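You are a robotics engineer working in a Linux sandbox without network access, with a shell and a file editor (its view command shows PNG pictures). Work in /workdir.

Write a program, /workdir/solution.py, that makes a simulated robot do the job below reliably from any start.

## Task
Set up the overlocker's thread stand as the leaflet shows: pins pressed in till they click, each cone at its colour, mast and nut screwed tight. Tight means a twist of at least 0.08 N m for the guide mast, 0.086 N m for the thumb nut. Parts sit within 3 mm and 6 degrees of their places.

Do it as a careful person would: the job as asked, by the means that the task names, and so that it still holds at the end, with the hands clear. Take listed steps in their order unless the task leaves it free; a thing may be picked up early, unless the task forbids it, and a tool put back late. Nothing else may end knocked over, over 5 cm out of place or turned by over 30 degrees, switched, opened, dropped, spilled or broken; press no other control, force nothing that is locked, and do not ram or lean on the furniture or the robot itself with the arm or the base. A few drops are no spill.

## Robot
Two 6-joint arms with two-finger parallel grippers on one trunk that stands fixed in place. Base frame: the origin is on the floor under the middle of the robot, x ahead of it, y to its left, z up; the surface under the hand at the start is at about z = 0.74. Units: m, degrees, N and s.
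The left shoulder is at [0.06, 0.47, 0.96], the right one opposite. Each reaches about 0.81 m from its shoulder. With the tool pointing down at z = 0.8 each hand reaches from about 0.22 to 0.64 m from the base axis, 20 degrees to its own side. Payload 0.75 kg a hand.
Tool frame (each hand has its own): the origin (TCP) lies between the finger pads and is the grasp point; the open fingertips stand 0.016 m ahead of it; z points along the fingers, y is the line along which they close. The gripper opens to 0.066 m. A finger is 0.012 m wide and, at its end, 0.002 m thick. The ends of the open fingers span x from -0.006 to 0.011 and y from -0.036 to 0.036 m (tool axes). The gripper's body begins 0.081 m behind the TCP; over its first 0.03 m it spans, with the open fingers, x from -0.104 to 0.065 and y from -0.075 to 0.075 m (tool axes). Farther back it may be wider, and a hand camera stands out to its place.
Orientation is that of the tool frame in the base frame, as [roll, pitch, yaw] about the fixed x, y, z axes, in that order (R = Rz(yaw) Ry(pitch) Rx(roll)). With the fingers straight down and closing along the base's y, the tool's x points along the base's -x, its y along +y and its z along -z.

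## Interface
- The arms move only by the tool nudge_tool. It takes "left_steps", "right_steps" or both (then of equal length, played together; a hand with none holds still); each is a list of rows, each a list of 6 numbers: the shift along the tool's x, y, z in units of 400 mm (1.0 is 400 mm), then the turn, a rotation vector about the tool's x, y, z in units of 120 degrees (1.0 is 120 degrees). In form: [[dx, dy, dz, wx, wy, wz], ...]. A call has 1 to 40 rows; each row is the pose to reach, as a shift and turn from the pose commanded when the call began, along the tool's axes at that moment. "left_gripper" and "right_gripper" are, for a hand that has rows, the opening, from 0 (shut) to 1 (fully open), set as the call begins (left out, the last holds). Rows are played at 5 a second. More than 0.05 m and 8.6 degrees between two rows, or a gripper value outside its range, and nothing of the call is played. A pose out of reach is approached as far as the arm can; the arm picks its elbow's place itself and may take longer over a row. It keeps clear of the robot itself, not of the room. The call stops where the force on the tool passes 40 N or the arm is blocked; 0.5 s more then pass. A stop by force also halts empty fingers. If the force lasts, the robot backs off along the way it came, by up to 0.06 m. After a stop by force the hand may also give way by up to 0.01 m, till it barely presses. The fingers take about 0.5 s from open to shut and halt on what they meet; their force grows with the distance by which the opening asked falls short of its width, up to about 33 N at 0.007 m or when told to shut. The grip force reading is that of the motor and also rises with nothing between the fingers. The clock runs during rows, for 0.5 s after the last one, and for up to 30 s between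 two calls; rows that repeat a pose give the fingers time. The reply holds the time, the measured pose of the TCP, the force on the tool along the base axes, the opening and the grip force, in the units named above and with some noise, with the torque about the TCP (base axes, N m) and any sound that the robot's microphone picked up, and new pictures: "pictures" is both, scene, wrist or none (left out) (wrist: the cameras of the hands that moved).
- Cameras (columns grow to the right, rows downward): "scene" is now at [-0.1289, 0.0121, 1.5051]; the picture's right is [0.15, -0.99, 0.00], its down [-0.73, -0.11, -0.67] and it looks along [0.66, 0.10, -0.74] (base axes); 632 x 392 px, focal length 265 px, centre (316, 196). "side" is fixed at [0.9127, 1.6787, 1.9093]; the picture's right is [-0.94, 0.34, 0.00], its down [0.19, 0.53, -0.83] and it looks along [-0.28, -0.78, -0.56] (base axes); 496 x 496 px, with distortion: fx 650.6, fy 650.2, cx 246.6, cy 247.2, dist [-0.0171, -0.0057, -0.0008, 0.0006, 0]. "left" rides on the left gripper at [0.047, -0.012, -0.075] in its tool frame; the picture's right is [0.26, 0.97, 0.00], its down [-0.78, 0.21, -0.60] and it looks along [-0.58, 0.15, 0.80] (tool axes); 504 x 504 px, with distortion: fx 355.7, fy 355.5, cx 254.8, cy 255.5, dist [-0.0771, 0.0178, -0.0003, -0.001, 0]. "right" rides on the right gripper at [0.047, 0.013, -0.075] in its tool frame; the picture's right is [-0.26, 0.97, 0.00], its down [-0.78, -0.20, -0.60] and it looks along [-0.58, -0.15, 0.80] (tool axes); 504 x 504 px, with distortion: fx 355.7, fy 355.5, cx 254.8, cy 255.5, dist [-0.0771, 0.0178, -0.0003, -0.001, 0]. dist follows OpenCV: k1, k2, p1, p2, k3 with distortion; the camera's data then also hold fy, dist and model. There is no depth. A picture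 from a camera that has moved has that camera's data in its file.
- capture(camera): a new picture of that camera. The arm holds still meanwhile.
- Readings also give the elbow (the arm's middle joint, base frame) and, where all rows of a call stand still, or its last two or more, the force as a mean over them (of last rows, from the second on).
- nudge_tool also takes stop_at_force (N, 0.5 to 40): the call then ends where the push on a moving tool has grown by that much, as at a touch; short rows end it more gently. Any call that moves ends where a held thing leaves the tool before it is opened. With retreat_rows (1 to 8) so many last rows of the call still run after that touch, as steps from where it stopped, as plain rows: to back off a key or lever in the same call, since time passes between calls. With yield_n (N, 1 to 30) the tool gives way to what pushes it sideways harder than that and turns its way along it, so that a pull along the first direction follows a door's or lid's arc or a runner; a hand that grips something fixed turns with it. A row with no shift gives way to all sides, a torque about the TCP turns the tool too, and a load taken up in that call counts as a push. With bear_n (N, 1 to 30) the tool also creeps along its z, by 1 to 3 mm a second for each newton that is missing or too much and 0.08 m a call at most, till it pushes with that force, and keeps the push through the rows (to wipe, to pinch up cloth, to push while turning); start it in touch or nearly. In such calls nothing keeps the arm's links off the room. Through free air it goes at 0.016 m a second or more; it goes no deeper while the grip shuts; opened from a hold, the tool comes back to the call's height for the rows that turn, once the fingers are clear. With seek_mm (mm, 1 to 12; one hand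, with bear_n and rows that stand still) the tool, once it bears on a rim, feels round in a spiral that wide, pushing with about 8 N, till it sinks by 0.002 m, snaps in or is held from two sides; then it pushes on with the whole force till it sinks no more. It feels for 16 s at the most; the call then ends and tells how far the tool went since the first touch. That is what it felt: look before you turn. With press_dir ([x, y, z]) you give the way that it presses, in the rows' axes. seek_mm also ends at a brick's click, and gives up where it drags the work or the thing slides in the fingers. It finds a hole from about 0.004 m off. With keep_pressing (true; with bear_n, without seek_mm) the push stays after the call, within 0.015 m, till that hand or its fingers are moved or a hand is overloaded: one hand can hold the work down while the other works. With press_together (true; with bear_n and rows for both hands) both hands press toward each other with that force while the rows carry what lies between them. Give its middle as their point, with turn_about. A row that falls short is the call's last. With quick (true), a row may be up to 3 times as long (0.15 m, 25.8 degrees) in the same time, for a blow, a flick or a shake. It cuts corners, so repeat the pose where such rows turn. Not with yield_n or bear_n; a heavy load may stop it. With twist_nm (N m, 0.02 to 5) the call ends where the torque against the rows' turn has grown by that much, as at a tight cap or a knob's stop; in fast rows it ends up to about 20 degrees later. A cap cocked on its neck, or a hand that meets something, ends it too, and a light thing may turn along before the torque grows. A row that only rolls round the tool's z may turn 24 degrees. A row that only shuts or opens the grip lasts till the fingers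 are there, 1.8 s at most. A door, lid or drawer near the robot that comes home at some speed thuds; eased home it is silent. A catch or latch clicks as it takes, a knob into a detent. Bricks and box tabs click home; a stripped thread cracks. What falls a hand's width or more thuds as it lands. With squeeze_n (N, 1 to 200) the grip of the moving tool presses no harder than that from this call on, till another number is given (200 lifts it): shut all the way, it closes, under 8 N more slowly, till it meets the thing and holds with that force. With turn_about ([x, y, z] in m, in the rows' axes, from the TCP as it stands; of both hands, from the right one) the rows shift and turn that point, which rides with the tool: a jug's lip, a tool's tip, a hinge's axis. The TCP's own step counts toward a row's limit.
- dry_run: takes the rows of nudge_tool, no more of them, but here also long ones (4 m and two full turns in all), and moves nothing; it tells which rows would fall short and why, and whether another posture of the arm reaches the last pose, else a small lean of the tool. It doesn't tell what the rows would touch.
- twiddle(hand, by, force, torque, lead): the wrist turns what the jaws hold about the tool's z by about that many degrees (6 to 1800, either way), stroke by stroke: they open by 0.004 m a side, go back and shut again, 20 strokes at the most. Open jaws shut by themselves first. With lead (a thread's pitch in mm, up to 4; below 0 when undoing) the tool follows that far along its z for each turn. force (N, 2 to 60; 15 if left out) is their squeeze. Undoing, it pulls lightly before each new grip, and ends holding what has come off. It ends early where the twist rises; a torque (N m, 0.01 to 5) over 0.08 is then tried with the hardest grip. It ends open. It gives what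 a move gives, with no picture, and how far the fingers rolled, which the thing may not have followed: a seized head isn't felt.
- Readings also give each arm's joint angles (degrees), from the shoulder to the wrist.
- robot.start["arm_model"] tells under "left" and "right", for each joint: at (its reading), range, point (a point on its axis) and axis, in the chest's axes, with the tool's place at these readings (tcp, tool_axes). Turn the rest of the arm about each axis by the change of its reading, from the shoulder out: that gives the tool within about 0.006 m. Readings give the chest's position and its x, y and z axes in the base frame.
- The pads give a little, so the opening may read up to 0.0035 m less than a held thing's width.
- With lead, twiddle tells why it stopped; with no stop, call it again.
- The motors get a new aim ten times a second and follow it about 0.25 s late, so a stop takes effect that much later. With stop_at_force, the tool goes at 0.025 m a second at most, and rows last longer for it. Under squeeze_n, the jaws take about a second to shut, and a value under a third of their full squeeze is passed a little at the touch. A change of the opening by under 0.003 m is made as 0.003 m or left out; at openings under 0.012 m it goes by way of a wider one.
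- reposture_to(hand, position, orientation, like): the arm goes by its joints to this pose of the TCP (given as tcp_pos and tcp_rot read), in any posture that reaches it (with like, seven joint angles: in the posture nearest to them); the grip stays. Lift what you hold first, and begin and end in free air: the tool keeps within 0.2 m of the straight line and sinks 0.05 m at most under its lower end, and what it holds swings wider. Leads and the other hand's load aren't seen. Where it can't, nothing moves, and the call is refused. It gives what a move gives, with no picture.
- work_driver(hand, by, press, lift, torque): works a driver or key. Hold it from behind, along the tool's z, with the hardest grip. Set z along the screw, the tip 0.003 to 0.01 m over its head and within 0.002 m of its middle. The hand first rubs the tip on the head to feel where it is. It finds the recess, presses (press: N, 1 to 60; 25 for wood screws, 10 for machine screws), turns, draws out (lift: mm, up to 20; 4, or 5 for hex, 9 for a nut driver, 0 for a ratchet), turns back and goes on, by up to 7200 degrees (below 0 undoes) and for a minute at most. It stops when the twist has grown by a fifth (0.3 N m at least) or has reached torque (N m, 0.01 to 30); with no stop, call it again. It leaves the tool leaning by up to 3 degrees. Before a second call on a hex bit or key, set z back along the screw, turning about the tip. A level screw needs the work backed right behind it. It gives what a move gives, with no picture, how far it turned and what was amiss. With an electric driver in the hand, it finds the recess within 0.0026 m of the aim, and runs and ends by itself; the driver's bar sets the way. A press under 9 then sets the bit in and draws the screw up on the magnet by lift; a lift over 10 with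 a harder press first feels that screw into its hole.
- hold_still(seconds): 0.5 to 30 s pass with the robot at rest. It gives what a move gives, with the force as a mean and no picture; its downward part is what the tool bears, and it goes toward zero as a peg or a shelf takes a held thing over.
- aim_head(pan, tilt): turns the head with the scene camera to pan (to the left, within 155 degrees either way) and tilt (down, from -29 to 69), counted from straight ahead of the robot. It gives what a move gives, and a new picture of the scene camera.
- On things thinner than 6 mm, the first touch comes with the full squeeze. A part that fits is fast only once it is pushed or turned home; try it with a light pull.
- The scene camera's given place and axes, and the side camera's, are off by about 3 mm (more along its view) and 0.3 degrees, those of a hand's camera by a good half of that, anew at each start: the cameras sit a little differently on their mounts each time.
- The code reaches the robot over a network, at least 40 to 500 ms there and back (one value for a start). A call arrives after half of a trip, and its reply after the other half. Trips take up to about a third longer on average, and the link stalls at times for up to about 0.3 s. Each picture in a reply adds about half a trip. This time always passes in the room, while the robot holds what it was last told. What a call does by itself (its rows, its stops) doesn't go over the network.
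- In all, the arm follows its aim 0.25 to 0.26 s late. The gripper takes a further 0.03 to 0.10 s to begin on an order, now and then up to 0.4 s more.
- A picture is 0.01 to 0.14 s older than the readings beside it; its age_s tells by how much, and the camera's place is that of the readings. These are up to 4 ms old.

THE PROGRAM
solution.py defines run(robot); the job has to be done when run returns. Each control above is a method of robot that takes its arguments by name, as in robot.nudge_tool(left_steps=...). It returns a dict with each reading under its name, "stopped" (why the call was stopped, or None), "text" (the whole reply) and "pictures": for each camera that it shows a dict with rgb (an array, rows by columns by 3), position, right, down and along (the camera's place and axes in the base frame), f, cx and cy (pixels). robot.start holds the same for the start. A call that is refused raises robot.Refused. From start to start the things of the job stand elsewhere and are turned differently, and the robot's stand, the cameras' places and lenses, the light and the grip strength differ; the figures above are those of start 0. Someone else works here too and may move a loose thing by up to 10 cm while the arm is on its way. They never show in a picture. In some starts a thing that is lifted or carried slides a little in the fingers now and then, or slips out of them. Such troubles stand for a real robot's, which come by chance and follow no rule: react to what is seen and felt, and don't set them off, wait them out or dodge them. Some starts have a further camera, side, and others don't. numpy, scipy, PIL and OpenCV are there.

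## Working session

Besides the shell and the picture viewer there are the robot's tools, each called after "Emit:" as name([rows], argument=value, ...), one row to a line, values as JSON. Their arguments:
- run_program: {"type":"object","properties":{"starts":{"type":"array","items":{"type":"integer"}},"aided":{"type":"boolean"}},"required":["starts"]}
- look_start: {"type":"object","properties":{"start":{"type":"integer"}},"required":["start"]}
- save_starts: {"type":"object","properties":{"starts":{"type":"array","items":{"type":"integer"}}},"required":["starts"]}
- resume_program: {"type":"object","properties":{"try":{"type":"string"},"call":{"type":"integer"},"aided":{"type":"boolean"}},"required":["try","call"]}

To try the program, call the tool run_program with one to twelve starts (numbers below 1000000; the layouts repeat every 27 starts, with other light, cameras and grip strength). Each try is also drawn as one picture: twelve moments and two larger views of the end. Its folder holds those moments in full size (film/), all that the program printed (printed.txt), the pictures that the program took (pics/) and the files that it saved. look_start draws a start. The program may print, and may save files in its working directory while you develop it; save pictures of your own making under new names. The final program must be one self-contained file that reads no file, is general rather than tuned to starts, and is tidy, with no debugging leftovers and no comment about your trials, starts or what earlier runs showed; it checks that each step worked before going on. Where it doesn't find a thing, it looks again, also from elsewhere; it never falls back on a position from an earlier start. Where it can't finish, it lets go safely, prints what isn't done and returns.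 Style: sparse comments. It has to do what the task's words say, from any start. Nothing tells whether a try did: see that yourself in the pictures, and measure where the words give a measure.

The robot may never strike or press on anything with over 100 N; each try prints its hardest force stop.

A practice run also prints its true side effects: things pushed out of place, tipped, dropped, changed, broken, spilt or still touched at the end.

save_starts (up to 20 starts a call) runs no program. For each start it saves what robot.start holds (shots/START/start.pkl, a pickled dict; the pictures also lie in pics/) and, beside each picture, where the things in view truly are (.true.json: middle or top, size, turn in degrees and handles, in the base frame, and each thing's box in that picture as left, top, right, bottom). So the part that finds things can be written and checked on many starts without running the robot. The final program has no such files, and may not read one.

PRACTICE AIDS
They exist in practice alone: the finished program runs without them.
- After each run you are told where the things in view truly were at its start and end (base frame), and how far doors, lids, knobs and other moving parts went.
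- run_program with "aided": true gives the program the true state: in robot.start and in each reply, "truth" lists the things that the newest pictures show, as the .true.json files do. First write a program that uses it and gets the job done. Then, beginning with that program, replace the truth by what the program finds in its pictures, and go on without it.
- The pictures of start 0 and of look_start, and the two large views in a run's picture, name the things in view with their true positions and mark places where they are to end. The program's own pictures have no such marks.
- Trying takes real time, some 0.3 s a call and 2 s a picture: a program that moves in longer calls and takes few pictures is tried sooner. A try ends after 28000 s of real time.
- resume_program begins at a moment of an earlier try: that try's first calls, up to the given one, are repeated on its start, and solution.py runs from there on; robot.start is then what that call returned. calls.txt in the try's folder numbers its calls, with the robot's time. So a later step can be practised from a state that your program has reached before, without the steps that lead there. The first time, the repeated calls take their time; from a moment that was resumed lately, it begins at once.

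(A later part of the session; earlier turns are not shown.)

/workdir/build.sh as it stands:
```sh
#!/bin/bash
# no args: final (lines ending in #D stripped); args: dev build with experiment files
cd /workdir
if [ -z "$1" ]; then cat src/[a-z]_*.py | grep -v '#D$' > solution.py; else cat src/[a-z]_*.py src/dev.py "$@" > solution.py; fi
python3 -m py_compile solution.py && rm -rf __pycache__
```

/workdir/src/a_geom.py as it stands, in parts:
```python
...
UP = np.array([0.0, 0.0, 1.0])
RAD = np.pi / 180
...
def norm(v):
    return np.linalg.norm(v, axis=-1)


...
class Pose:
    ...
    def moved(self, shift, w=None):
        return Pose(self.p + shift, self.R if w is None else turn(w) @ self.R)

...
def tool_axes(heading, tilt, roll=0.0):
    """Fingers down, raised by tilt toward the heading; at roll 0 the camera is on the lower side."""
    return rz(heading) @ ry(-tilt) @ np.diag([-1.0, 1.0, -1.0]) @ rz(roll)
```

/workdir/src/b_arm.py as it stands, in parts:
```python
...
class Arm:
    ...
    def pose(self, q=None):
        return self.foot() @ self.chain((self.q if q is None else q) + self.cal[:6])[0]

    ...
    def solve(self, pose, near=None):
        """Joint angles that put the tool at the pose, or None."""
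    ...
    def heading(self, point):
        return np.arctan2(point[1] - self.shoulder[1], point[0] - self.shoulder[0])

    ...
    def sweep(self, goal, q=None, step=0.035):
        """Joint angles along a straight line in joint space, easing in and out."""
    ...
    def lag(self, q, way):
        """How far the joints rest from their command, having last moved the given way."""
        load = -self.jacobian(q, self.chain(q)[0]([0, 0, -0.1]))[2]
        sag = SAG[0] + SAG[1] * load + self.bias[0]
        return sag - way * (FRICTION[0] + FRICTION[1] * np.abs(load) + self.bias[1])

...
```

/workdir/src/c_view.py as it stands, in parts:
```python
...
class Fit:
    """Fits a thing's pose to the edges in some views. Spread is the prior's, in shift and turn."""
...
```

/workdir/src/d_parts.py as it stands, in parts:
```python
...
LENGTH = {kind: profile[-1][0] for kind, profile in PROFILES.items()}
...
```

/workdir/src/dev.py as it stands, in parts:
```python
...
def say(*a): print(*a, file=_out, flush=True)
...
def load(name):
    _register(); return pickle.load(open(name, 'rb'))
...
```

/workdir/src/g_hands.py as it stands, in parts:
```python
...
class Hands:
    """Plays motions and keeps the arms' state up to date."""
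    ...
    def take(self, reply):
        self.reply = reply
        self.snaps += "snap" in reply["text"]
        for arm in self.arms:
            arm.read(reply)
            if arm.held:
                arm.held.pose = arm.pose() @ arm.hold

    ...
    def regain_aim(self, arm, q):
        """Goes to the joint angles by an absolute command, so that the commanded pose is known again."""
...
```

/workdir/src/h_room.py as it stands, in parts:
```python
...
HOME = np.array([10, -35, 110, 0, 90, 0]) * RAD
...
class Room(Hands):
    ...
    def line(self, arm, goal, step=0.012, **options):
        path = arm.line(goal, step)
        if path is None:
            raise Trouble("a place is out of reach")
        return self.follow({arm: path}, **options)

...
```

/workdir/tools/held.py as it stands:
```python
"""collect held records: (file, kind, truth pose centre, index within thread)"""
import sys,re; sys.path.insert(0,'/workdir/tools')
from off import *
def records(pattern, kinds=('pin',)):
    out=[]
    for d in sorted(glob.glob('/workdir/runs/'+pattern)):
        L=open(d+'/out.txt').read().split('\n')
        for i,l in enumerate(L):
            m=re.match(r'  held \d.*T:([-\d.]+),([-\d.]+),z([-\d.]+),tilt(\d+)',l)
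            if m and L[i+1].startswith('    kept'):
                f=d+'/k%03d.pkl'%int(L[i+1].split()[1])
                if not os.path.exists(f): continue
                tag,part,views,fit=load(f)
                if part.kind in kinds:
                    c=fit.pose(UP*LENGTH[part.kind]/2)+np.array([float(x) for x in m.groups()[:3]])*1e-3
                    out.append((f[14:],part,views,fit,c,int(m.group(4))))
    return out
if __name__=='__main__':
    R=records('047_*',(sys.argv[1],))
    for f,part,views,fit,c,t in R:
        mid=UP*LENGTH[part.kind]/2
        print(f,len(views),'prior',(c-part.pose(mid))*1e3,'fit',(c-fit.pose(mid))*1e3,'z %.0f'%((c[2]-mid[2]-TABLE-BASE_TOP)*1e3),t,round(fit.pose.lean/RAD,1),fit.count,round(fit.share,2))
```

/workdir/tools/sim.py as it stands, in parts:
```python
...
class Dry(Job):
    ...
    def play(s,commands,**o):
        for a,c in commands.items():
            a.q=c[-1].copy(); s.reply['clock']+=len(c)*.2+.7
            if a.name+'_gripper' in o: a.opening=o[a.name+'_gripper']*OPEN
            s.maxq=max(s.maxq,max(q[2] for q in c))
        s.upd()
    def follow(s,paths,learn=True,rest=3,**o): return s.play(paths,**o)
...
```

View /workdir/v/a.png

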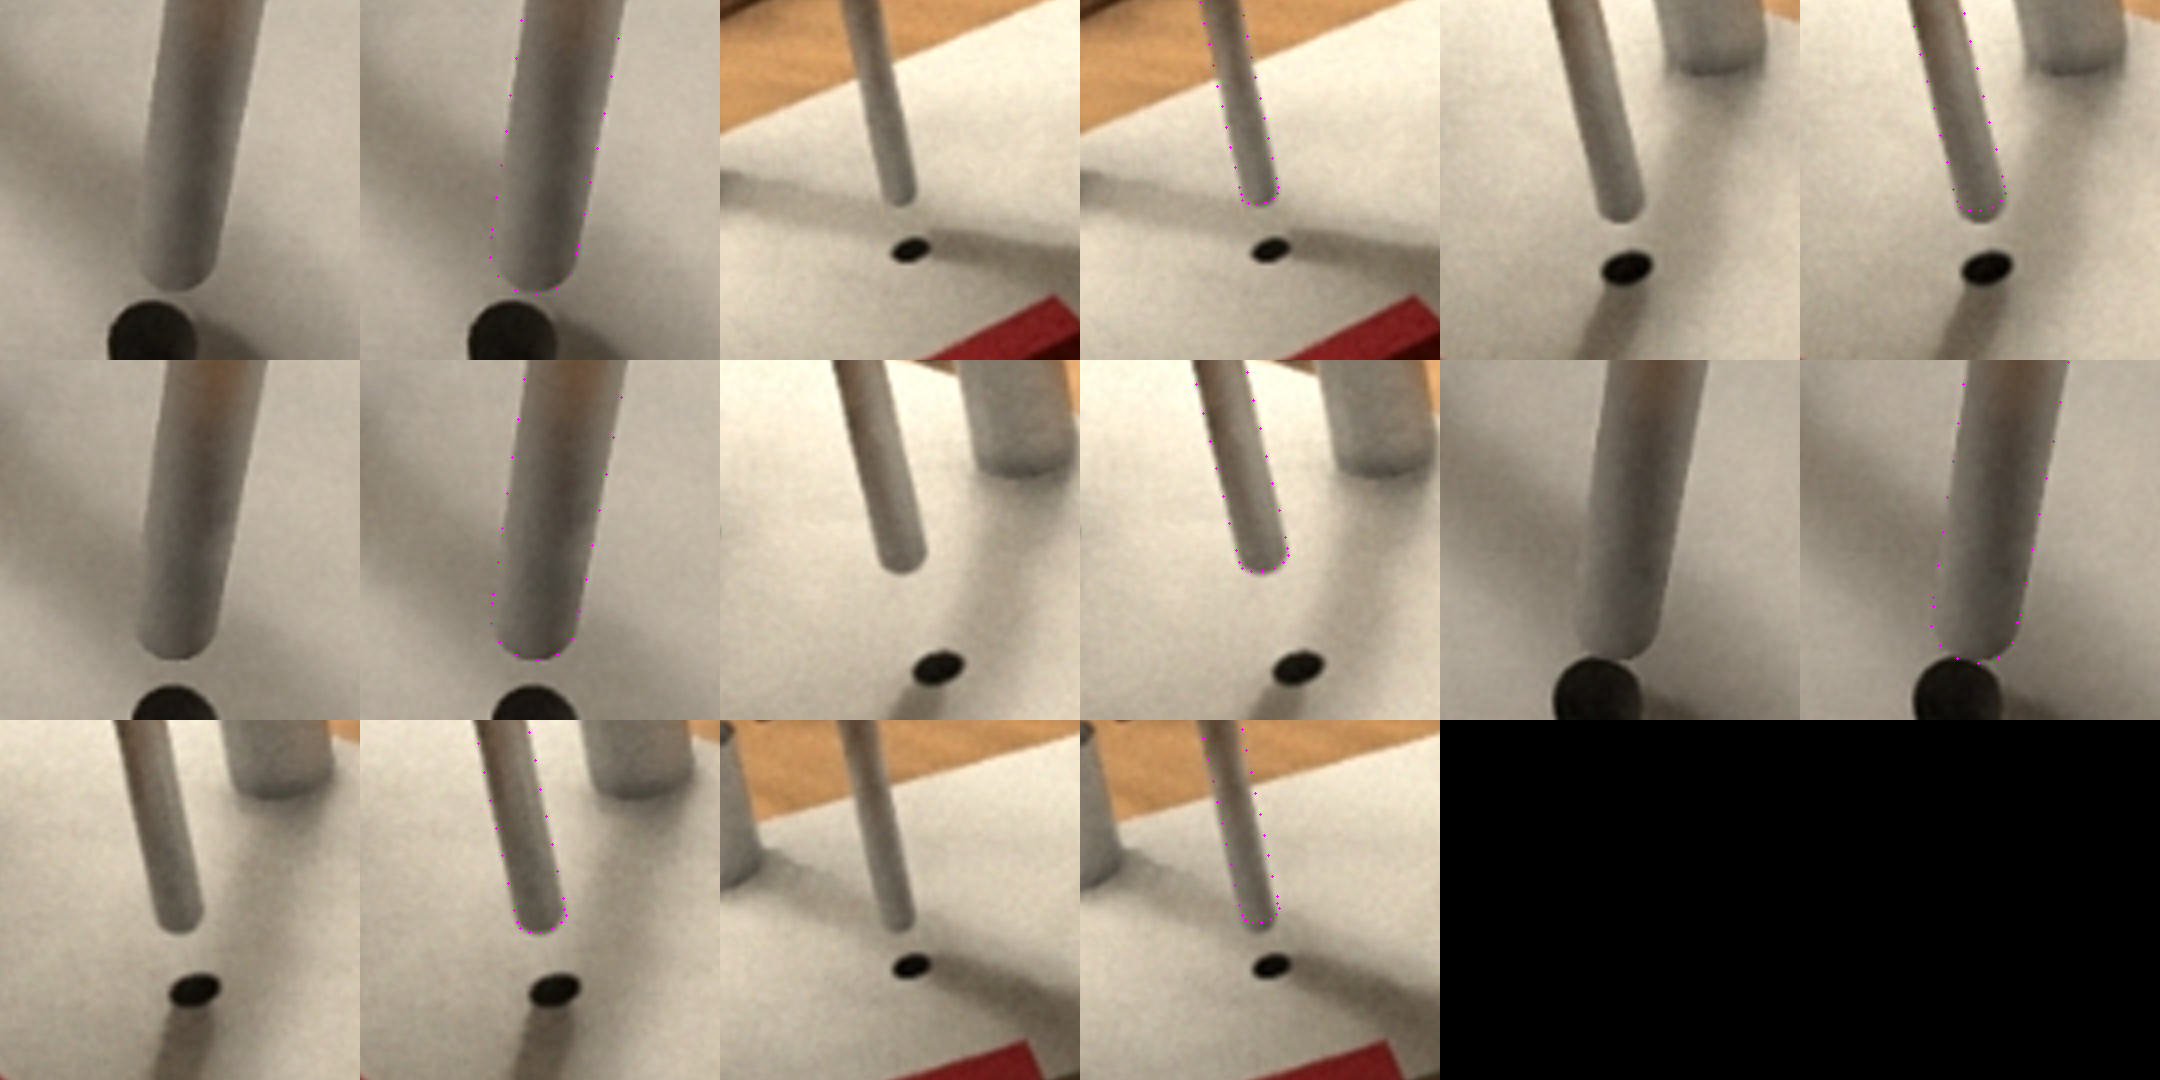

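```bash
cd /workdir && cat > tools/held2.py <<'E'
import sys; sys.path.insert(0,'/workdir/tools')
from held import *
kind=sys.argv[1]
R=records('04[4-7]_*',(kind,))
mid=UP*LENGTH[kind]/2 if kind!='guide' else np.array([0,-0.027,0.006])
rows=[]
for f,part,views,fit,c,t in R:
    if fit.share<0.6 and False: continue
    sp=np.r_[[0.003]*3,[0.05]*3]
    f0=Fit(part.model,views,fit.pose,sp,(4,3,2.5))
    f1=Fit(part.model,views,part.pose,sp,(6,4,3,2.5))
    b=f1 if f1.count*1.04>=f0.count else f0
    f2=Fit(part.model,views,b.pose,sp,(6,4,2.5))
    b2=f2 if f2.count>=b.count else b
    e=lambda p:(c-p(mid))*1e3
    rows.append((f,e(part.pose),e(fit.pose),e(f1.pose),e(b.pose),e(b2.pose),f0.count,f1.count,b2.share))
for i,n in enumerate(('prior','old','fromprior','best','best2')):
    E=np.array([r[i+1] for r in rows]); h=norm(E[:,:2]); z=abs(E[:,2])
    print(n,len(E),'xy med %.2f 90%% %.2f >1.2: %d   z med %.2f 90%% %.2f >1.5: %d'%(np.median(h),np.percentile(h,90),(h>1.2).sum(),np.median(z),np.percentile(z,90),(z>1.5).sum()))
for r in rows:
    if norm(r[5][:2])>1.5 or abs(r[5][2])>1.5: print(r[0][4:],r[1].round(1),r[2].round(1),r[5].round(1),r[6],r[7],round(r[8],2))
E
python3 tools/held2.py pin | head -50 | cut -c1-140
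```

```text
prior 213 xy med 0.82 90% 2.56 >1.2: 64   z med 0.48 90% 3.02 >1.5: 44
old 213 xy med 0.73 90% 2.23 >1.2: 54   z med 0.50 90% 4.22 >1.5: 49
fromprior 213 xy med 0.77 90% 2.32 >1.2: 55   z med 0.51 90% 2.14 >1.5: 34
best 213 xy med 0.71 90% 2.29 >1.2: 52   z med 0.44 90% 2.30 >1.5: 33
best2 213 xy med 0.75 90% 2.29 >1.2: 51   z med 0.43 90% 2.36 >1.5: 35
start2/k009.pkl [18.3 28.2 33.5] [22.1 31.2 27.7] [22.2 31.7 28. ] 6 4 0.15
start29/k030.pkl [-0.6  0.2  0.1] [-0.4  1.2  8.1] [-0.6  1.2 -2.5] 83 80 0.58
start29/k061.pkl [-0.2 -0.5 -0.7] [ 0.4 -0.5  7.9] [ 0.4 -0.5  7.9] 91 83 0.64
start29/k082.pkl [-1.8  5.3 -4.9] [-2.6  4.8  1.5] [-2.1  5.1 -5.4] 21 27 0.41
start29/k083.pkl [-1.2  5.4 -5.1] [0.  8.2 0.5] [0.  7.8 0.4] 59 48 0.57
start29/k084.pkl [-0.3  8.9  0.3] [ 0.  12.8 -6.1] [-0.1 13.1 -6.2] 42 30 0.61
start29/k085.pkl [-0.3 13.5 -4.3] [-0.5 12.8 -6.5] [-0.5 13.  -6.7] 41 39 0.6
start29/k086.pkl [-0.  11.8 -6.4] [0.5 8.9 0.3] [0.4 8.9 0.1] 55 50 0.53
start29/k087.pkl [-0.  10.6  0.2] [-1.3  7.2 -1.7] [-1.3  7.3 -1.9] 28 15 0.43
start29/k088.pkl [-1.3  7.4 -1.8] [-0.3  9.  -6.2] [-0.3  9.  -6. ] 59 49 0.57
start29/k089.pkl [-0.8  9.4 -6. ] [-0.5 12.1 -8.8] [-0.5 10.7 -6.8] 43 43 0.63
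start29/k090.pkl [-0.1 12.9 -8.6] [-0.3  8.9 -5.9] [-0.3  9.1 -5.9] 60 44 0.58
start29/k091.pkl [-1.  13.1 -4.8] [-2.6  7.7 -3.2] [-2.6  7.6 -3. ] 32 16 0.48
start29/k092.pkl [-2.7  7.2 -4.5] [-2.7  7.3 -7.8] [-2.7  7.3 -7.8] 34 30 0.51
start29/k093.pkl [-2.4  7.2 -8.7] [-0.2  8.2 -4.3] [-0.1  8.2 -7.5] 62 63 0.61
start29/k094.pkl [-0.1  8.3 -3.5] [ 0.   7.4 -3.3] [ 0.1  8.3 -5. ] 45 45 0.68
start29/k095.pkl [ 0.2  7.1 -3.5] [ 0.7  8.6 -5.4] [ 0.7  8.6 -5.2] 64 63 0.62
start29/k096.pkl [ 6.5  7.9 -6.1] [ 4.9  2.4 -3. ] [ 4.9  2.3 -2.9] 43 10 0.64
start29/k097.pkl [ 5.2  2.4 -3. ] [ 3.4  1.7 -3.7] [ 4.9  2.4 -4.9] 38 37 0.57
start30/k052.pkl [ 0.3  0.4 -0.2] [-0.2  1.   7. ] [-0.2  1.1 -2.1] 67 72 0.79
start30/k076.pkl [ 0.4  0.4 -0.2] [ 1.5 -1.2 -0.2] [ 1.5 -1.1 -0.3] 78 77 0.75
start30/k078.pkl [ 0.5  0.5 -0.2] [1.2 0.9 8. ] [ 1.3  0.9 -1.1] 64 73 0.69
start30/k103.pkl [ 0.4  0.2 -0.3] [0.7 1.7 5.2] [ 0.6  1.7 -1.5] 70 70 0.68
start30/k133.pkl [-0.2 -0.1 -0.6] [-0.1 -2.1 -1.5] [-0.1 -2.5 -1.5] 53 50 0.76
start30/k134.pkl [ 0.9 -2.4 -0.9] [ 2.2 -0.7 -0.5] [ 2.2 -0.7 -0.5] 91 91 0.87
start30/k136.pkl [ 0.4 -0.3 -0.4] [ 0.4 -1.6 -2.7] [ 0.4 -1.6 -0.1] 79 80 0.77
start30/k137.pkl [ 0.4 -2.5 -3.2] [ 0.4 -2.1 -1.7] [ 0.5 -2.9 -1.7] 54 55 0.79
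start30/k142.pkl [ 0.2 -0.6 -1.7] [ 0.2 -2.  -1.4] [ 0.2 -1.9 -1.4] 56 53 0.81
start30/k143.pkl [ 0.7 -1.2 -1.3] [ 2.3  0.2 -1. ] [ 2.3  0.2 -1. ] 88 88 0.84
start30/k145.pkl [ 0.3 -0.6 -0.1] [ 0.6 -1.6 -2. ] [ 0.6 -1.6 -0.6] 76 78 0.78
start30/k153.pkl [-2.3 -1.2 -0.8] [-3.  -2.8  3.5] [-2.5 -0.5 -0.8] 15 16 0.94
start36/k015.pkl [ 0.1 -1.   0. ] [-0.2 -1.5 -0.2] [-0.2 -1.7 -0. ] 68 64 0.78
start36/k016.pkl [ 0.3 -1.2 -0.1] [ 0.3 -1.8  0.4] [ 0.3 -1.8  0.4] 66 65 0.75
start36/k024.pkl [-1.2 -0.1  0.1] [-0.3  1.  -2.5] [-0.4  1.  -2.3] 98 86 0.71
start36/k026.pkl [-0.3 -0.3 -0. ] [-0.1  1.6 -2.3] [-0.1  1.6 -2.2] 78 66 0.56
start36/k028.pkl [-1.2  0.6  0.2] [-0.5  2.2 -2. ] [-0.5  2.1 -0.9] 99 102 0.73
start36/k032.pkl [-0.5 -0.1  1.6] [ 0.1  1.  -1.8] [ 0.1  1.  -2. ] 103 92 0.75
start38/k009.pkl [ 0.5 -0.2 -1. ] [-0.1 -0.1 -0.6] [-0.1 -0.1 -1.9] 66 67 0.83
start38/k032.pkl [-0.7 -0.6 -0.3] [ 0.4 -0.7 -0.3] [ 0.4 -0.7 -1.8] 107 110 0.78
start38/k034.pkl [-0.3  0.1 -0. ] [0.1 0.5 2.3] [0.1 0.5 2.3] 110 101 0.77
start38/k040.pkl [ 0.2 -0.5 -0.4] [ 0.   1.7 -3.3] [-0.   1.7 -3.9] 105 98 0.73
start38/k042.pkl [ 0.2  0.2 -0.4] [-0.2  1.6 -2.6] [-0.2  1.6 -2.7] 92 82 0.65
start40/k026.pkl [-0.4 -0.1 -0.2] [-1.2 -0.2 -2.7] [-1.2 -0.2 -2.8] 105 95 0.74
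start40/k028.pkl [0.5 0.5 0.5] [ 1.5 -0.2  0.4] [ 1.5 -0.2  0.7] 76 75 0.54
start42/k012.pkl [-0.9 -0.8 -0.8] [-0.4 -0.2 -2.6] [-0.4 -0.2 -2.4] 74 75 0.71
```

```bash
cd /workdir && python3 tools/held2.py mast | head -40 | cut -c1-140
```

```text
prior 78 xy med 1.04 90% 2.62 >1.2: 31   z med 0.76 90% 1.85 >1.5: 18
old 78 xy med 0.90 90% 2.02 >1.2: 30   z med 0.70 90% 2.13 >1.5: 15
fromprior 78 xy med 0.90 90% 2.44 >1.2: 31   z med 0.81 90% 2.03 >1.5: 14
best 78 xy med 0.85 90% 1.90 >1.2: 28   z med 0.80 90% 1.96 >1.5: 14
best2 78 xy med 0.86 90% 1.94 >1.2: 28   z med 0.77 90% 2.06 >1.5: 16
start27/k003.pkl [0.3 0.1 0.1] [ 0.1  1.8 -2.4] [ 0.2  1.9 -2.5] 184 174 0.75
start29/k005.pkl [0.1 0.4 0.3] [-0.4  1.7 -2.2] [-0.4  1.7 -2.2] 203 189 0.7
start30/k007.pkl [-0.2  0.2  0.4] [-0.1  0.5 -1.6] [-0.1  0.5 -1.6] 182 170 0.72
start30/k008.pkl [-1.5  2.3 -1.1] [ 2.1 -2.1  1.5] [ 2.5 -2.5  1.6] 99 84 0.68
start30/k012.pkl [ 0.8 -0.6  1.3] [ 2.4 -2.5  1.2] [ 1.1 -1.3  0.8] 94 99 0.69
start30/k017.pkl [-0.6  0.9  0.2] [ 0.2  1.6 -1.9] [ 0.2  1.6 -0.2] 168 170 0.68
start30/k029.pkl [-0.5  0.4 -0.7] [-0.3  1.9 -4.7] [-0.2  1.9 -3.3] 161 157 0.71
start30/k030.pkl [ 0.3  1.8 -4.3] [ 1.6 -3.4  1.9] [ 1.6 -3.3  1.9] 102 77 0.7
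start30/k033.pkl [-0.7  0.6 -0.3] [-0.6  1.1 -2.3] [-0.6  1.1 -2.3] 174 174 0.71
start30/k034.pkl [-0.8  1.8 -2.3] [ 0.6 -2.5  0.5] [ 1.  -3.5  0.8] 96 84 0.67
start30/k037.pkl [-0.1  1.  -0.1] [-0.7  1.8  2. ] [-0.7  1.8  2. ] 179 173 0.73
start30/k038.pkl [0.3 1.3 1.8] [ 1.7 -3.5  0.5] [ 1.9 -3.9  0.7] 95 77 0.66
start30/k041.pkl [-0.4 -0.2  0.1] [-0.7  1.5 -3.2] [-0.5  1.5 -2.9] 168 151 0.69
start30/k042.pkl [-0.7  2.4 -2.7] [ 0.9 -3.5  0.6] [ 1.  -3.8  1.3] 96 77 0.69
start35/k013.pkl [-0.4 -1.  -0.6] [-1.5 -0.5 -2.1] [-1.4 -0.3 -2. ] 170 172 0.59
start35/k014.pkl [-1.8 -0.1 -1.3] [-1.9 -0.4 -0.7] [-1.8 -0.4 -0.7] 107 93 0.51
start38/k005.pkl [ 0.1 -0.5  0.9] [-0.5  0.2 -1.3] [-0.5  0.2 -1.5] 167 165 0.67
start38/k006.pkl [-0.1  1.  -1.8] [-0.6  3.5  0.2] [-0.5  3.2 -0.2] 123 107 0.63
start40/k005.pkl [-1.1 -0.1 -0.3] [-1.5  0.1 -4. ] [-1.5  0.1 -2.6] 166 172 0.69
start42/k007.pkl [-0.3 -0.8  0.6] [-1.1 -0.2 -1.6] [-1.1 -0.2 -1.6] 189 185 0.77
start44/k005.pkl [-0.9 -0.2 -0.2] [-1.9  0.5 -2.5] [-1.7  0.8 -2.2] 196 193 0.77
start44/k007.pkl [-2.6  0.1 -1.9] [-1.4 -1.1 -0.7] [-1.3 -1.1 -1.2] 156 146 0.64
start44/k009.pkl [-1.1 -0.6 -0.6] [-1.9  0.3 -2.9] [-1.7  0.5 -2.8] 155 156 0.64
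start44/k010.pkl [-2.2  0.1 -1.5] [ 0.2 -1.6  1.1] [ 1.1 -2.1  1.5] 94 75 0.66
start44/k011.pkl [-0.7 -0.4 -0. ] [-1.9 -0.4 -0.2] [-1.9 -0.3 -0.1] 152 158 0.65
```

```bash
cd /workdir && cat > tools/held3.py <<'E'
import sys; sys.path.insert(0,'/workdir/tools')
from held import *
for kind in ('pin','mast'):
  for f,part,views,fit,c,t in records('047_*',(kind,)):
    own=[v for v in views if v.arm.held is not None]
    if own:
        a=own[0].arm; d=(a.pose()(a.hold.p)-a.pose(own[0].q)(a.hold.p))*1e3
        if norm(d)>0.5: print(f[4:],len(views),a.name,d.round(1),((a.q-own[0].q)/RAD).round(2),a.way)
E
python3 tools/held3.py | head -50 | cut -c1-140
```

```text
start27/k024.pkl 3 left [-0.4  1.1 -2. ] [-0.04  0.12  0.18 -0.01 -0.14  0.  ] [-1.  1.  1.  1. -1. -1.]
start29/k014.pkl 3 left [0.4 0.1 1.1] [-0.04 -0.14  0.05 -0.01 -0.02 -0.01] [-1. -1.  1.  1. -1. -1.]
start29/k016.pkl 3 left [ 0.1 -0.7 -0. ] [ 0.03  0.1  -0.19 -0.    0.03  0.01] [ 1.  1. -1.  1. -1. -1.]
start29/k018.pkl 3 left [ 0.  -0.6  0.2] [ 0.04  0.02 -0.09 -0.01 -0.01 -0.01] [ 1.  1. -1. -1. -1.  1.]
start29/k020.pkl 3 left [-0.4  0.7 -1.5] [-0.01  0.06  0.18 -0.01 -0.1   0.02] [-1.  1.  1.  1. -1.  1.]
start29/k022.pkl 3 left [-0.5  0.3 -1. ] [ 0.02  0.07  0.07 -0.   -0.02 -0.01] [ 1.  1.  1.  1. -1.  1.]
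start29/k030.pkl 3 left [-0.3  1.3 -2.8] [-0.07  0.23  0.13  0.02 -0.11 -0.01] [-1.  1.  1.  1. -1. -1.]
start29/k059.pkl 3 right [0.6 0.2 3.1] [-0.04 -0.44  0.27  0.   -0.19  0.02] [-1. -1.  1.  1. -1. -1.]
start29/k061.pkl 3 right [-0.4 -2.2 -3.8] [-0.07  0.22  0.28  0.01 -0.11  0.01] [-1.  1.  1. -1. -1. -1.]
start30/k099.pkl 3 right [0.2 0.5 0. ] [ 0.01  0.07 -0.1  -0.05  0.02 -0.01] [ 1.  1. -1. -1.  1.  1.]
start36/k022.pkl 3 left [ 1.3 -1.4  0.7] [-0.07  0.12 -0.33  0.09  0.09 -0.01] [-1.  1. -1.  1.  1. -1.]
start36/k024.pkl 3 left [-1.8  1.8 -2.1] [ 0.09  0.1   0.3  -0.   -0.07  0.02] [ 1.  1.  1. -1. -1.  1.]
start36/k026.pkl 3 left [ 0.3  2.2 -2.6] [-0.07  0.27  0.31 -0.8  -0.14  0.91] [-1.  1.  1. -1. -1.  1.]
start36/k028.pkl 3 left [-1.1  1.9 -2.2] [ 0.05  0.17  0.22 -0.08 -0.    0.01] [ 1.  1.  1. -1.  1.  1.]
start36/k030.pkl 3 left [ 1.  -2.4  0.6] [-0.03  0.16 -0.36  0.09 -0.05 -0.01] [-1.  1. -1.  1. -1. -1.]
start36/k032.pkl 3 left [-1.8  1.5 -2.2] [ 0.1   0.15  0.25 -0.02 -0.09  0.01] [ 1.  1.  1. -1. -1.  1.]
start36/k034.pkl 3 left [-1.4  2.2 -2.5] [ 0.03  0.17  0.29 -0.11 -0.1   0.  ] [ 1.  1.  1. -1. -1.  1.]
start38/k012.pkl 3 left [ 1.  -0.4  0. ] [-0.07  0.11 -0.21  0.01 -0.02 -0.01] [-1.  1. -1.  1. -1. -1.]
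start38/k014.pkl 3 left [-0.4 -0.  -1.9] [ 0.04  0.28 -0.21  0.02  0.1  -0.01] [ 1.  1.  1.  1. -1.  1.]
start38/k030.pkl 3 left [-0.5  1.7 -3.1] [-0.07  0.18  0.27  0.06 -0.13  0.01] [-1.  1.  1.  1. -1. -1.]
start38/k032.pkl 3 left [-0.1 -0.8 -0.4] [ 0.09  0.21 -0.28 -0.08  0.12  0.03] [ 1.  1. -1. -1.  1.  1.]
start38/k034.pkl 3 left [0.6 0.2 2.2] [-0.09 -0.41  0.31  0.04 -0.16  0.02] [-1. -1.  1.  1. -1.  1.]
start38/k036.pkl 3 left [ 0.  -0.8 -0.2] [ 0.08  0.19 -0.29 -0.09  0.12  0.02] [ 1.  1. -1. -1.  1.  1.]
start38/k038.pkl 3 left [ 0.6 -0.2 -1.2] [-0.06  0.22 -0.19  0.04 -0.01  0.08] [-1.  1.  1.  1. -1.  1.]
start38/k040.pkl 3 left [-1.7  1.8 -3. ] [ 0.09  0.21  0.22 -0.01  0.09  0.04] [ 1.  1.  1. -1.  1.  1.]
start38/k042.pkl 3 left [-0.4  1.5 -2.7] [-0.07  0.17  0.2   0.07 -0.09  0.01] [-1.  1.  1.  1. -1.  1.]
start40/k020.pkl 3 left [0.3 0.5 0.9] [-0.08 -0.38  0.64  0.19 -0.6  -0.22] [-1. -1.  1.  1. -1. -1.]
start40/k022.pkl 3 left [ 0.5 -0.9 -0.1] [-0.    0.21 -0.36  0.03  0.13  0.03] [ 1.  1. -1.  1.  1.  1.]
start40/k024.pkl 3 left [0.6 0.5 2. ] [-0.08 -0.29  0.2   0.01 -0.08  0.01] [-1. -1.  1.  1. -1. -1.]
start40/k026.pkl 3 left [-1.5  1.1 -3.4] [ 0.08  0.18  0.26 -0.1  -0.13  0.02] [ 1.  1.  1. -1. -1.  1.]
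start40/k028.pkl 3 left [ 1.2 -0.3  0.2] [-0.07  0.14 -0.28  0.01  0.08  0.01] [-1.  1. -1. -1.  1.  1.]
start40/k030.pkl 3 left [-0.6 -0.8  2.5] [ 0.09 -0.34  0.21  0.   -0.12 -0.  ] [ 1. -1.  1.  1. -1. -1.]
start40/k032.pkl 3 left [ 0.  -1.5 -0.1] [ 0.08  0.21 -0.36  0.    0.13 -0.  ] [ 1.  1. -1. -1.  1.  1.]
start40/k048.pkl 3 left [-0.   1.  -2.1] [-0.06  0.15  0.11 -0.02 -0.1   0.01] [-1.  1.  1.  1. -1. -1.]
start42/k022.pkl 3 left [-0.8  1.9 -2.9] [-0.08  0.14  0.25  0.02 -0.04 -0.01] [-1.  1.  1.  1. -1. -1.]
start42/k024.pkl 3 left [ 0.8 -0.8  0.2] [ 0.03  0.15 -0.31 -0.09  0.09  0.02] [ 1.  1. -1. -1.  1.  1.]
start42/k026.pkl 3 left [1.  1.1 1.7] [-0.16 -0.28  0.22  0.07 -0.07 -0.13] [-1. -1.  1.  1. -1. -1.]
start42/k028.pkl 3 left [-1.7  0.9 -3.5] [ 0.04  0.22  0.23  0.06 -0.1  -0.02] [ 1.  1.  1.  1. -1.  1.]
start42/k030.pkl 3 left [0.3 0.9 1.7] [-0.07 -0.32  0.26 -0.   -0.05  0.01] [-1. -1.  1.  1. -1. -1.]
start42/k032.pkl 3 left [-0.8  2.  -3.4] [-0.07  0.18  0.27  0.   -0.1  -0.02] [-1.  1.  1.  1. -1. -1.]
start42/k034.pkl 3 left [ 0.4 -1.5  0.3] [ 0.08  0.14 -0.27 -0.01 -0.    0.01] [ 1.  1. -1. -1.  1.  1.]
start44/k018.pkl 3 left [ 0.5  0.  -0.9] [-0.07  0.2  -0.22  0.07  0.07 -0.01] [-1.  1. -1.  1.  1. -1.]
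start44/k020.pkl 3 left [-2.   2.  -4.6] [ 0.1   0.19  0.46 -0.01 -0.13  0.02] [ 1.  1.  1. -1. -1.  1.]
start44/k030.pkl 3 left [ 0.7 -1.6  0.3] [ 0.07  0.19 -0.39 -0.05  0.12  0.05] [ 1.  1. -1. -1.  1.  1.]
start44/k032.pkl 3 left [-1.2  2.4 -3.5] [-0.1   0.22  0.3   0.02 -0.09 -0.  ] [-1.  1.  1.  1. -1. -1.]
```

```bash
cd /workdir && cat > tools/e60.py <<'E'
def main(robot):
    J = Hands(robot); a = J.left; b = J.right
    for arm in J.arms: J.regain_aim(arm, HOME)
    P = Pose((0.45, 0.15, 0.93), tool_axes(a.heading([0.45, 0.15]), 35 * RAD))
    J.follow({a: a.sweep(a.solve(P))})
    def rec(tag, q0, t0): say(tag, round(J.reply['clock'] - t0, 1), ((a.q - q0) / RAD).round(3), ((a.pose().p - a.pose(q0).p) * 1e3).round(1))
    for k, d in enumerate(([0.01, -0.015, -0.02], [-0.01, 0.015, 0.02], [0.01, -0.015, -0.02], [-0.01, 0.015, 0.02])):
        J.follow({a: a.line(a.pose().moved(d), 0.008)})
        q0, t0 = a.q.copy(), J.reply['clock']; say('way', a.way, 'fric', (a.lag(a.q, 0) - a.lag(a.q, a.way)) / RAD)
        if k < 2:
            for s in [0.5] * 4 + [2] * 3 + [5] * 2 + [15] * 2 + [30] * 2:
                J.take(robot.hold_still(seconds=s)); rec('hold', q0, t0)
        elif k == 2:
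            for s in range(4):
                J.follow({b: b.line(b.pose().moved([0, 0, 0.03 * (-1) ** s]), 0.008)}); rec('other', q0, t0)
        else:
            for s in range(3):
                time.sleep(5); J.take(robot.hold_still(seconds=0.5)); rec('sleep', q0, t0)
            J.relax = None
            J.play({a: [a.q - a.lag(a.q, 0)] * 2}); rec('relax', q0, t0)
            for s in [1, 2, 5, 10, 20]:
                J.take(robot.hold_still(seconds=s)); rec('hold', q0, t0)
E
./build.sh tools/e60.py
```

```text
(no output)
```

Emit:
run_program(starts=[0], aided=true)

```text
start 0: the program ran to its end; ended at 316 s after 46 calls; force stops 0; side effects: none; picture: runs/048_start0/film.png
truly, at the start (base frame, m): stand base middle [0.416, 0.091, 0.756], turned -89.0 degrees; cone holder middle [0.255, 0.361, 0.757], turned 75.0 degrees; overlock cone middle [0.638, -0.231, 0.792], turned 67.0 degrees; cone holder middle [0.59, 0.125, 0.757], turned -62.0 degrees; overlock cone middle [0.37, -0.193, 0.792], turned -140.0 degrees; cone holder middle [0.271, 0.171, 0.757], turned -123.0 degrees; overlock cone middle [0.393, -0.352, 0.792], turned 162.0 degrees; cone holder middle [0.264, -0.054, 0.757], turned 76.0 degrees; overlock cone middle [0.516, -0.202, 0.792], turned 60.0 degrees; thread guide middle [0.368, 0.443, 0.753], turned -85.0 degrees; spool pin middle [0.52, 0.47, 0.791], turned -62.0 degrees; spool pin middle [0.539, 0.435, 0.791], turned -62.0 degrees; spool pin middle [0.557, 0.399, 0.791], turned -62.0 degrees; spool pin middle [0.576, 0.364, 0.791], turned -62.0 degrees; guide mast middle [0.598, 0.322, 0.858], turned -62.0 degrees; thumb nut middle [0.274, -0.198, 0.75], turned 167.0 degrees
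truly, at the end (base frame, m): stand base middle [0.416, 0.091, 0.756], turned -89.0 degrees; cone holder middle [0.255, 0.361, 0.757], turned 75.0 degrees; overlock cone middle [0.638, -0.231, 0.792], turned 67.0 degrees; cone holder middle [0.59, 0.125, 0.757], turned -62.0 degrees; overlock cone middle [0.37, -0.193, 0.792], turned -140.0 degrees; cone holder middle [0.271, 0.171, 0.757], turned -123.0 degrees; overlock cone middle [0.393, -0.352, 0.792], turned 162.0 degrees; cone holder middle [0.264, -0.054, 0.757], turned 76.0 degrees; overlock cone middle [0.516, -0.202, 0.792], turned 60.0 degrees; thread guide middle [0.368, 0.443, 0.753], turned -85.0 degrees; spool pin middle [0.52, 0.47, 0.791], turned -62.0 degrees; spool pin middle [0.539, 0.435, 0.791], turned -62.0 degrees; spool pin middle [0.557, 0.399, 0.791], turned -62.0 degrees; spool pin middle [0.576, 0.364, 0.791], turned -62.0 degrees; guide mast middle [0.598, 0.322, 0.858], turned -62.0 degrees; thumb nut middle [0.274, -0.198, 0.75], turned 167.0 degrees
```

```bash
cd /workdir && cat runs/048_start0/out.txt | cut -c1-150
```

```text
way [ 1.  1. -1. -1. -1.  1.] fric [ 0.1   1.07 -0.45 -0.1  -0.2   0.19]
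hold 1.1 [ 0.01 -0.01 -0.03  0.   -0.03  0.  ] [ 0.2 -0.2  0.3]
hold 2.2 [ 0.04  0.05 -0.09 -0.   -0.08  0.01] [ 0.3 -0.7  0.3]
hold 3.4 [ 0.05  0.04 -0.11  0.   -0.11  0.02] [ 0.4 -0.9  0.6]
hold 4.5 [ 0.05  0.07 -0.19  0.   -0.08  0.02] [ 0.6 -1.2  0.8]
hold 7.1 [ 0.06  0.08 -0.29  0.   -0.09  0.02] [ 1.  -1.6  1.3]
hold 9.7 [ 0.08  0.13 -0.34 -0.01 -0.1  -0.01] [ 1.1 -1.9  1.3]
hold 12.4 [ 0.1   0.18 -0.38 -0.01 -0.19  0.01] [ 1.3 -2.3  1.2]
hold 18.0 [ 0.12  0.26 -0.43 -0.01 -0.21  0.01] [ 1.4 -2.6  0.9]
hold 23.6 [ 0.13  0.35 -0.51 -0.02 -0.21  0.02] [ 1.6 -2.9  0.6]
hold 39.2 [ 0.16  0.45 -0.49 -0.04 -0.28  0.09] [ 1.5 -3.1 -0.3]
hold 54.8 [ 0.16  0.56 -0.5  -0.11 -0.28  0.12] [ 1.5 -3.  -1.3]
hold 85.5 [ 0.16  0.68 -0.49 -0.11 -0.29  0.12] [ 1.4 -2.9 -2.4]
hold 116.1 [ 0.16  0.75 -0.51 -0.11 -0.31  0.12] [ 1.5 -2.9 -2.9]
way [-1. -1.  1.  1.  1. -1.] fric [-0.12 -1.07  0.49  0.14  0.17 -0.24]
hold 1.1 [-0.02 -0.08  0.1   0.01 -0.01  0.02] [-0.2  0.4  0.1]
hold 2.3 [-0.03 -0.08  0.11  0.01  0.02  0.02] [-0.3  0.6 -0. ]
hold 3.4 [-0.02 -0.13  0.18  0.01  0.01  0.02] [-0.6  0.7 -0.1]
hold 4.5 [-0.03 -0.18  0.22  0.01  0.02  0.02] [-0.7  0.9  0.1]
hold 7.1 [-0.05 -0.21  0.28  0.    0.    0.01] [-0.8  1.3  0. ]
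hold 9.8 [-0.07 -0.28  0.32 -0.    0.02  0.01] [-0.9  1.5  0.4]
hold 12.4 [-0.08 -0.39  0.39  0.01  0.1   0.01] [-1.2  1.9  0.7]
hold 18.0 [-0.11 -0.48  0.38  0.01  0.09  0.02] [-1.   2.1  1.6]
hold 23.6 [-0.1  -0.59  0.41  0.01  0.12  0.03] [-1.2  2.1  2.2]
hold 39.2 [-0.12 -0.86  0.5   0.01  0.12  0.02] [-1.3  2.4  4.1]
hold 54.9 [-0.14 -1.06  0.5   0.03  0.11 -0.05] [-1.1  2.5  5.8]
hold 85.5 [-0.15 -1.25  0.51  0.1   0.11 -0.08] [-1.1  2.4  7.5]
hold 116.1 [-0.14 -1.34  0.51  0.1   0.1  -0.08] [-1.1  2.3  8.3]
way [ 1.  1. -1. -1. -1.  1.] fric [ 0.13  1.1  -0.51 -0.13 -0.15  0.24]
other 2.1 [ 0.01  0.04 -0.13  0.    0.02  0.  ] [ 0.4 -0.5  0.5]
other 4.1 [ 0.02  0.06 -0.23  0.01  0.01  0.01] [ 0.8 -0.9  1. ]
other 6.2 [ 0.06  0.08 -0.27 -0.01 -0.09 -0.01] [ 0.9 -1.5  1.2]
other 8.2 [ 0.07  0.12 -0.34 -0.01 -0.07 -0.01] [ 1.1 -1.7  1.3]
way [-1. -1.  1.  1.  1. -1.] fric [-0.13 -1.1   0.55  0.14  0.13 -0.23]
sleep 6.1 [-0.02 -0.15  0.19  0.01  0.09 -0.01] [-0.8  0.9 -0.1]
sleep 12.3 [-0.08 -0.33  0.32  0.09  0.11 -0.03] [-1.1  1.6  0.5]
sleep 18.4 [-0.08 -0.45  0.39  0.09  0.12 -0.02] [-1.4  1.8  1.1]
relax 19.4 [-0.1  -0.48  0.4   0.61  0.1  -0.39] [-1.8  1.3  1.4]
hold 21.0 [-0.1  -0.52  0.41  0.61  0.11 -0.4 ] [-1.7  1.4  1.7]
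hold 23.7 [-0.12 -0.51  0.31  0.6   0.13 -0.4 ] [-1.3  1.2  2.2]
hold 29.3 [-0.17 -0.54  0.26  0.67  0.18 -0.44] [-1.   1.4  2.7]
hold 39.9 [-0.17 -0.54  0.19  0.67  0.19 -0.44] [-0.7  1.2  3.1]
hold 60.5 [-0.2  -0.62  0.18  0.68  0.18 -0.42] [-0.4  1.4  4. ]
```

```bash
cd /workdir; grep -B1 -A12 "kept 28" runs/047_start42/out.txt | cut -c1-150; grep -c "  try" runs/047*/out.txt
```

```text
  held 93 0.82 [0.86 0.96 7.82] [-0.26 -0.29  0.  ] T:-1.1,-1.1,z-7.7,tilt1/0.3
    kept 28
      creep [  0.28  -0.92 -12.74] -12.7
      creep [  0.7   -1.17 -11.19] -10.7
      creep [ 0.9  -1.4  -9.15] -9.2
      creep [ 1.18 -1.62 -7.52] -7.2
      creep [-0.01 -0.03 -7.47] -5.5
      creep [-0.44  0.93 -7.47] -5.5
      creep [-0.93  2.33 -7.3 ] -5.5
      creep [-1.66  3.54 -7.34] -5.3
      creep [-2.38  5.51 -7.23] -5.3
  try [ 2.38 -5.51  7.23] [ 8.  -8.2 11.7]
    anchor left 61 0.98 [-0.35 -0.65  1.02]
    anchor right 85 0.99 [ 0.09 -0.28  0.83]
runs/047_start27/out.txt:17
runs/047_start29/out.txt:21
runs/047_start30/out.txt:32
runs/047_start35/out.txt:18
runs/047_start36/out.txt:22
runs/047_start38/out.txt:27
runs/047_start40/out.txt:13
runs/047_start42/out.txt:25
runs/047_start44/out.txt:15
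```

```bash
cd /workdir && python3 - <<'E'
import pickle,glob
fs=sorted(glob.glob('runs/*/log.pkl')); print(fs[-3:])
L=pickle.load(open(fs[-1],'rb'))
x=[l for l in L if l.get('call')=='nudge_tool'][5]
print(x['reply']['text']); print(x['reply'].keys())
E
```

```text
['runs/022_start3/log.pkl', 'runs/022_start8/log.pkl', 'runs/022_start9/log.pkl']
  File "<stdin>", line 4, in <module>
IndexError: list index out of range
```

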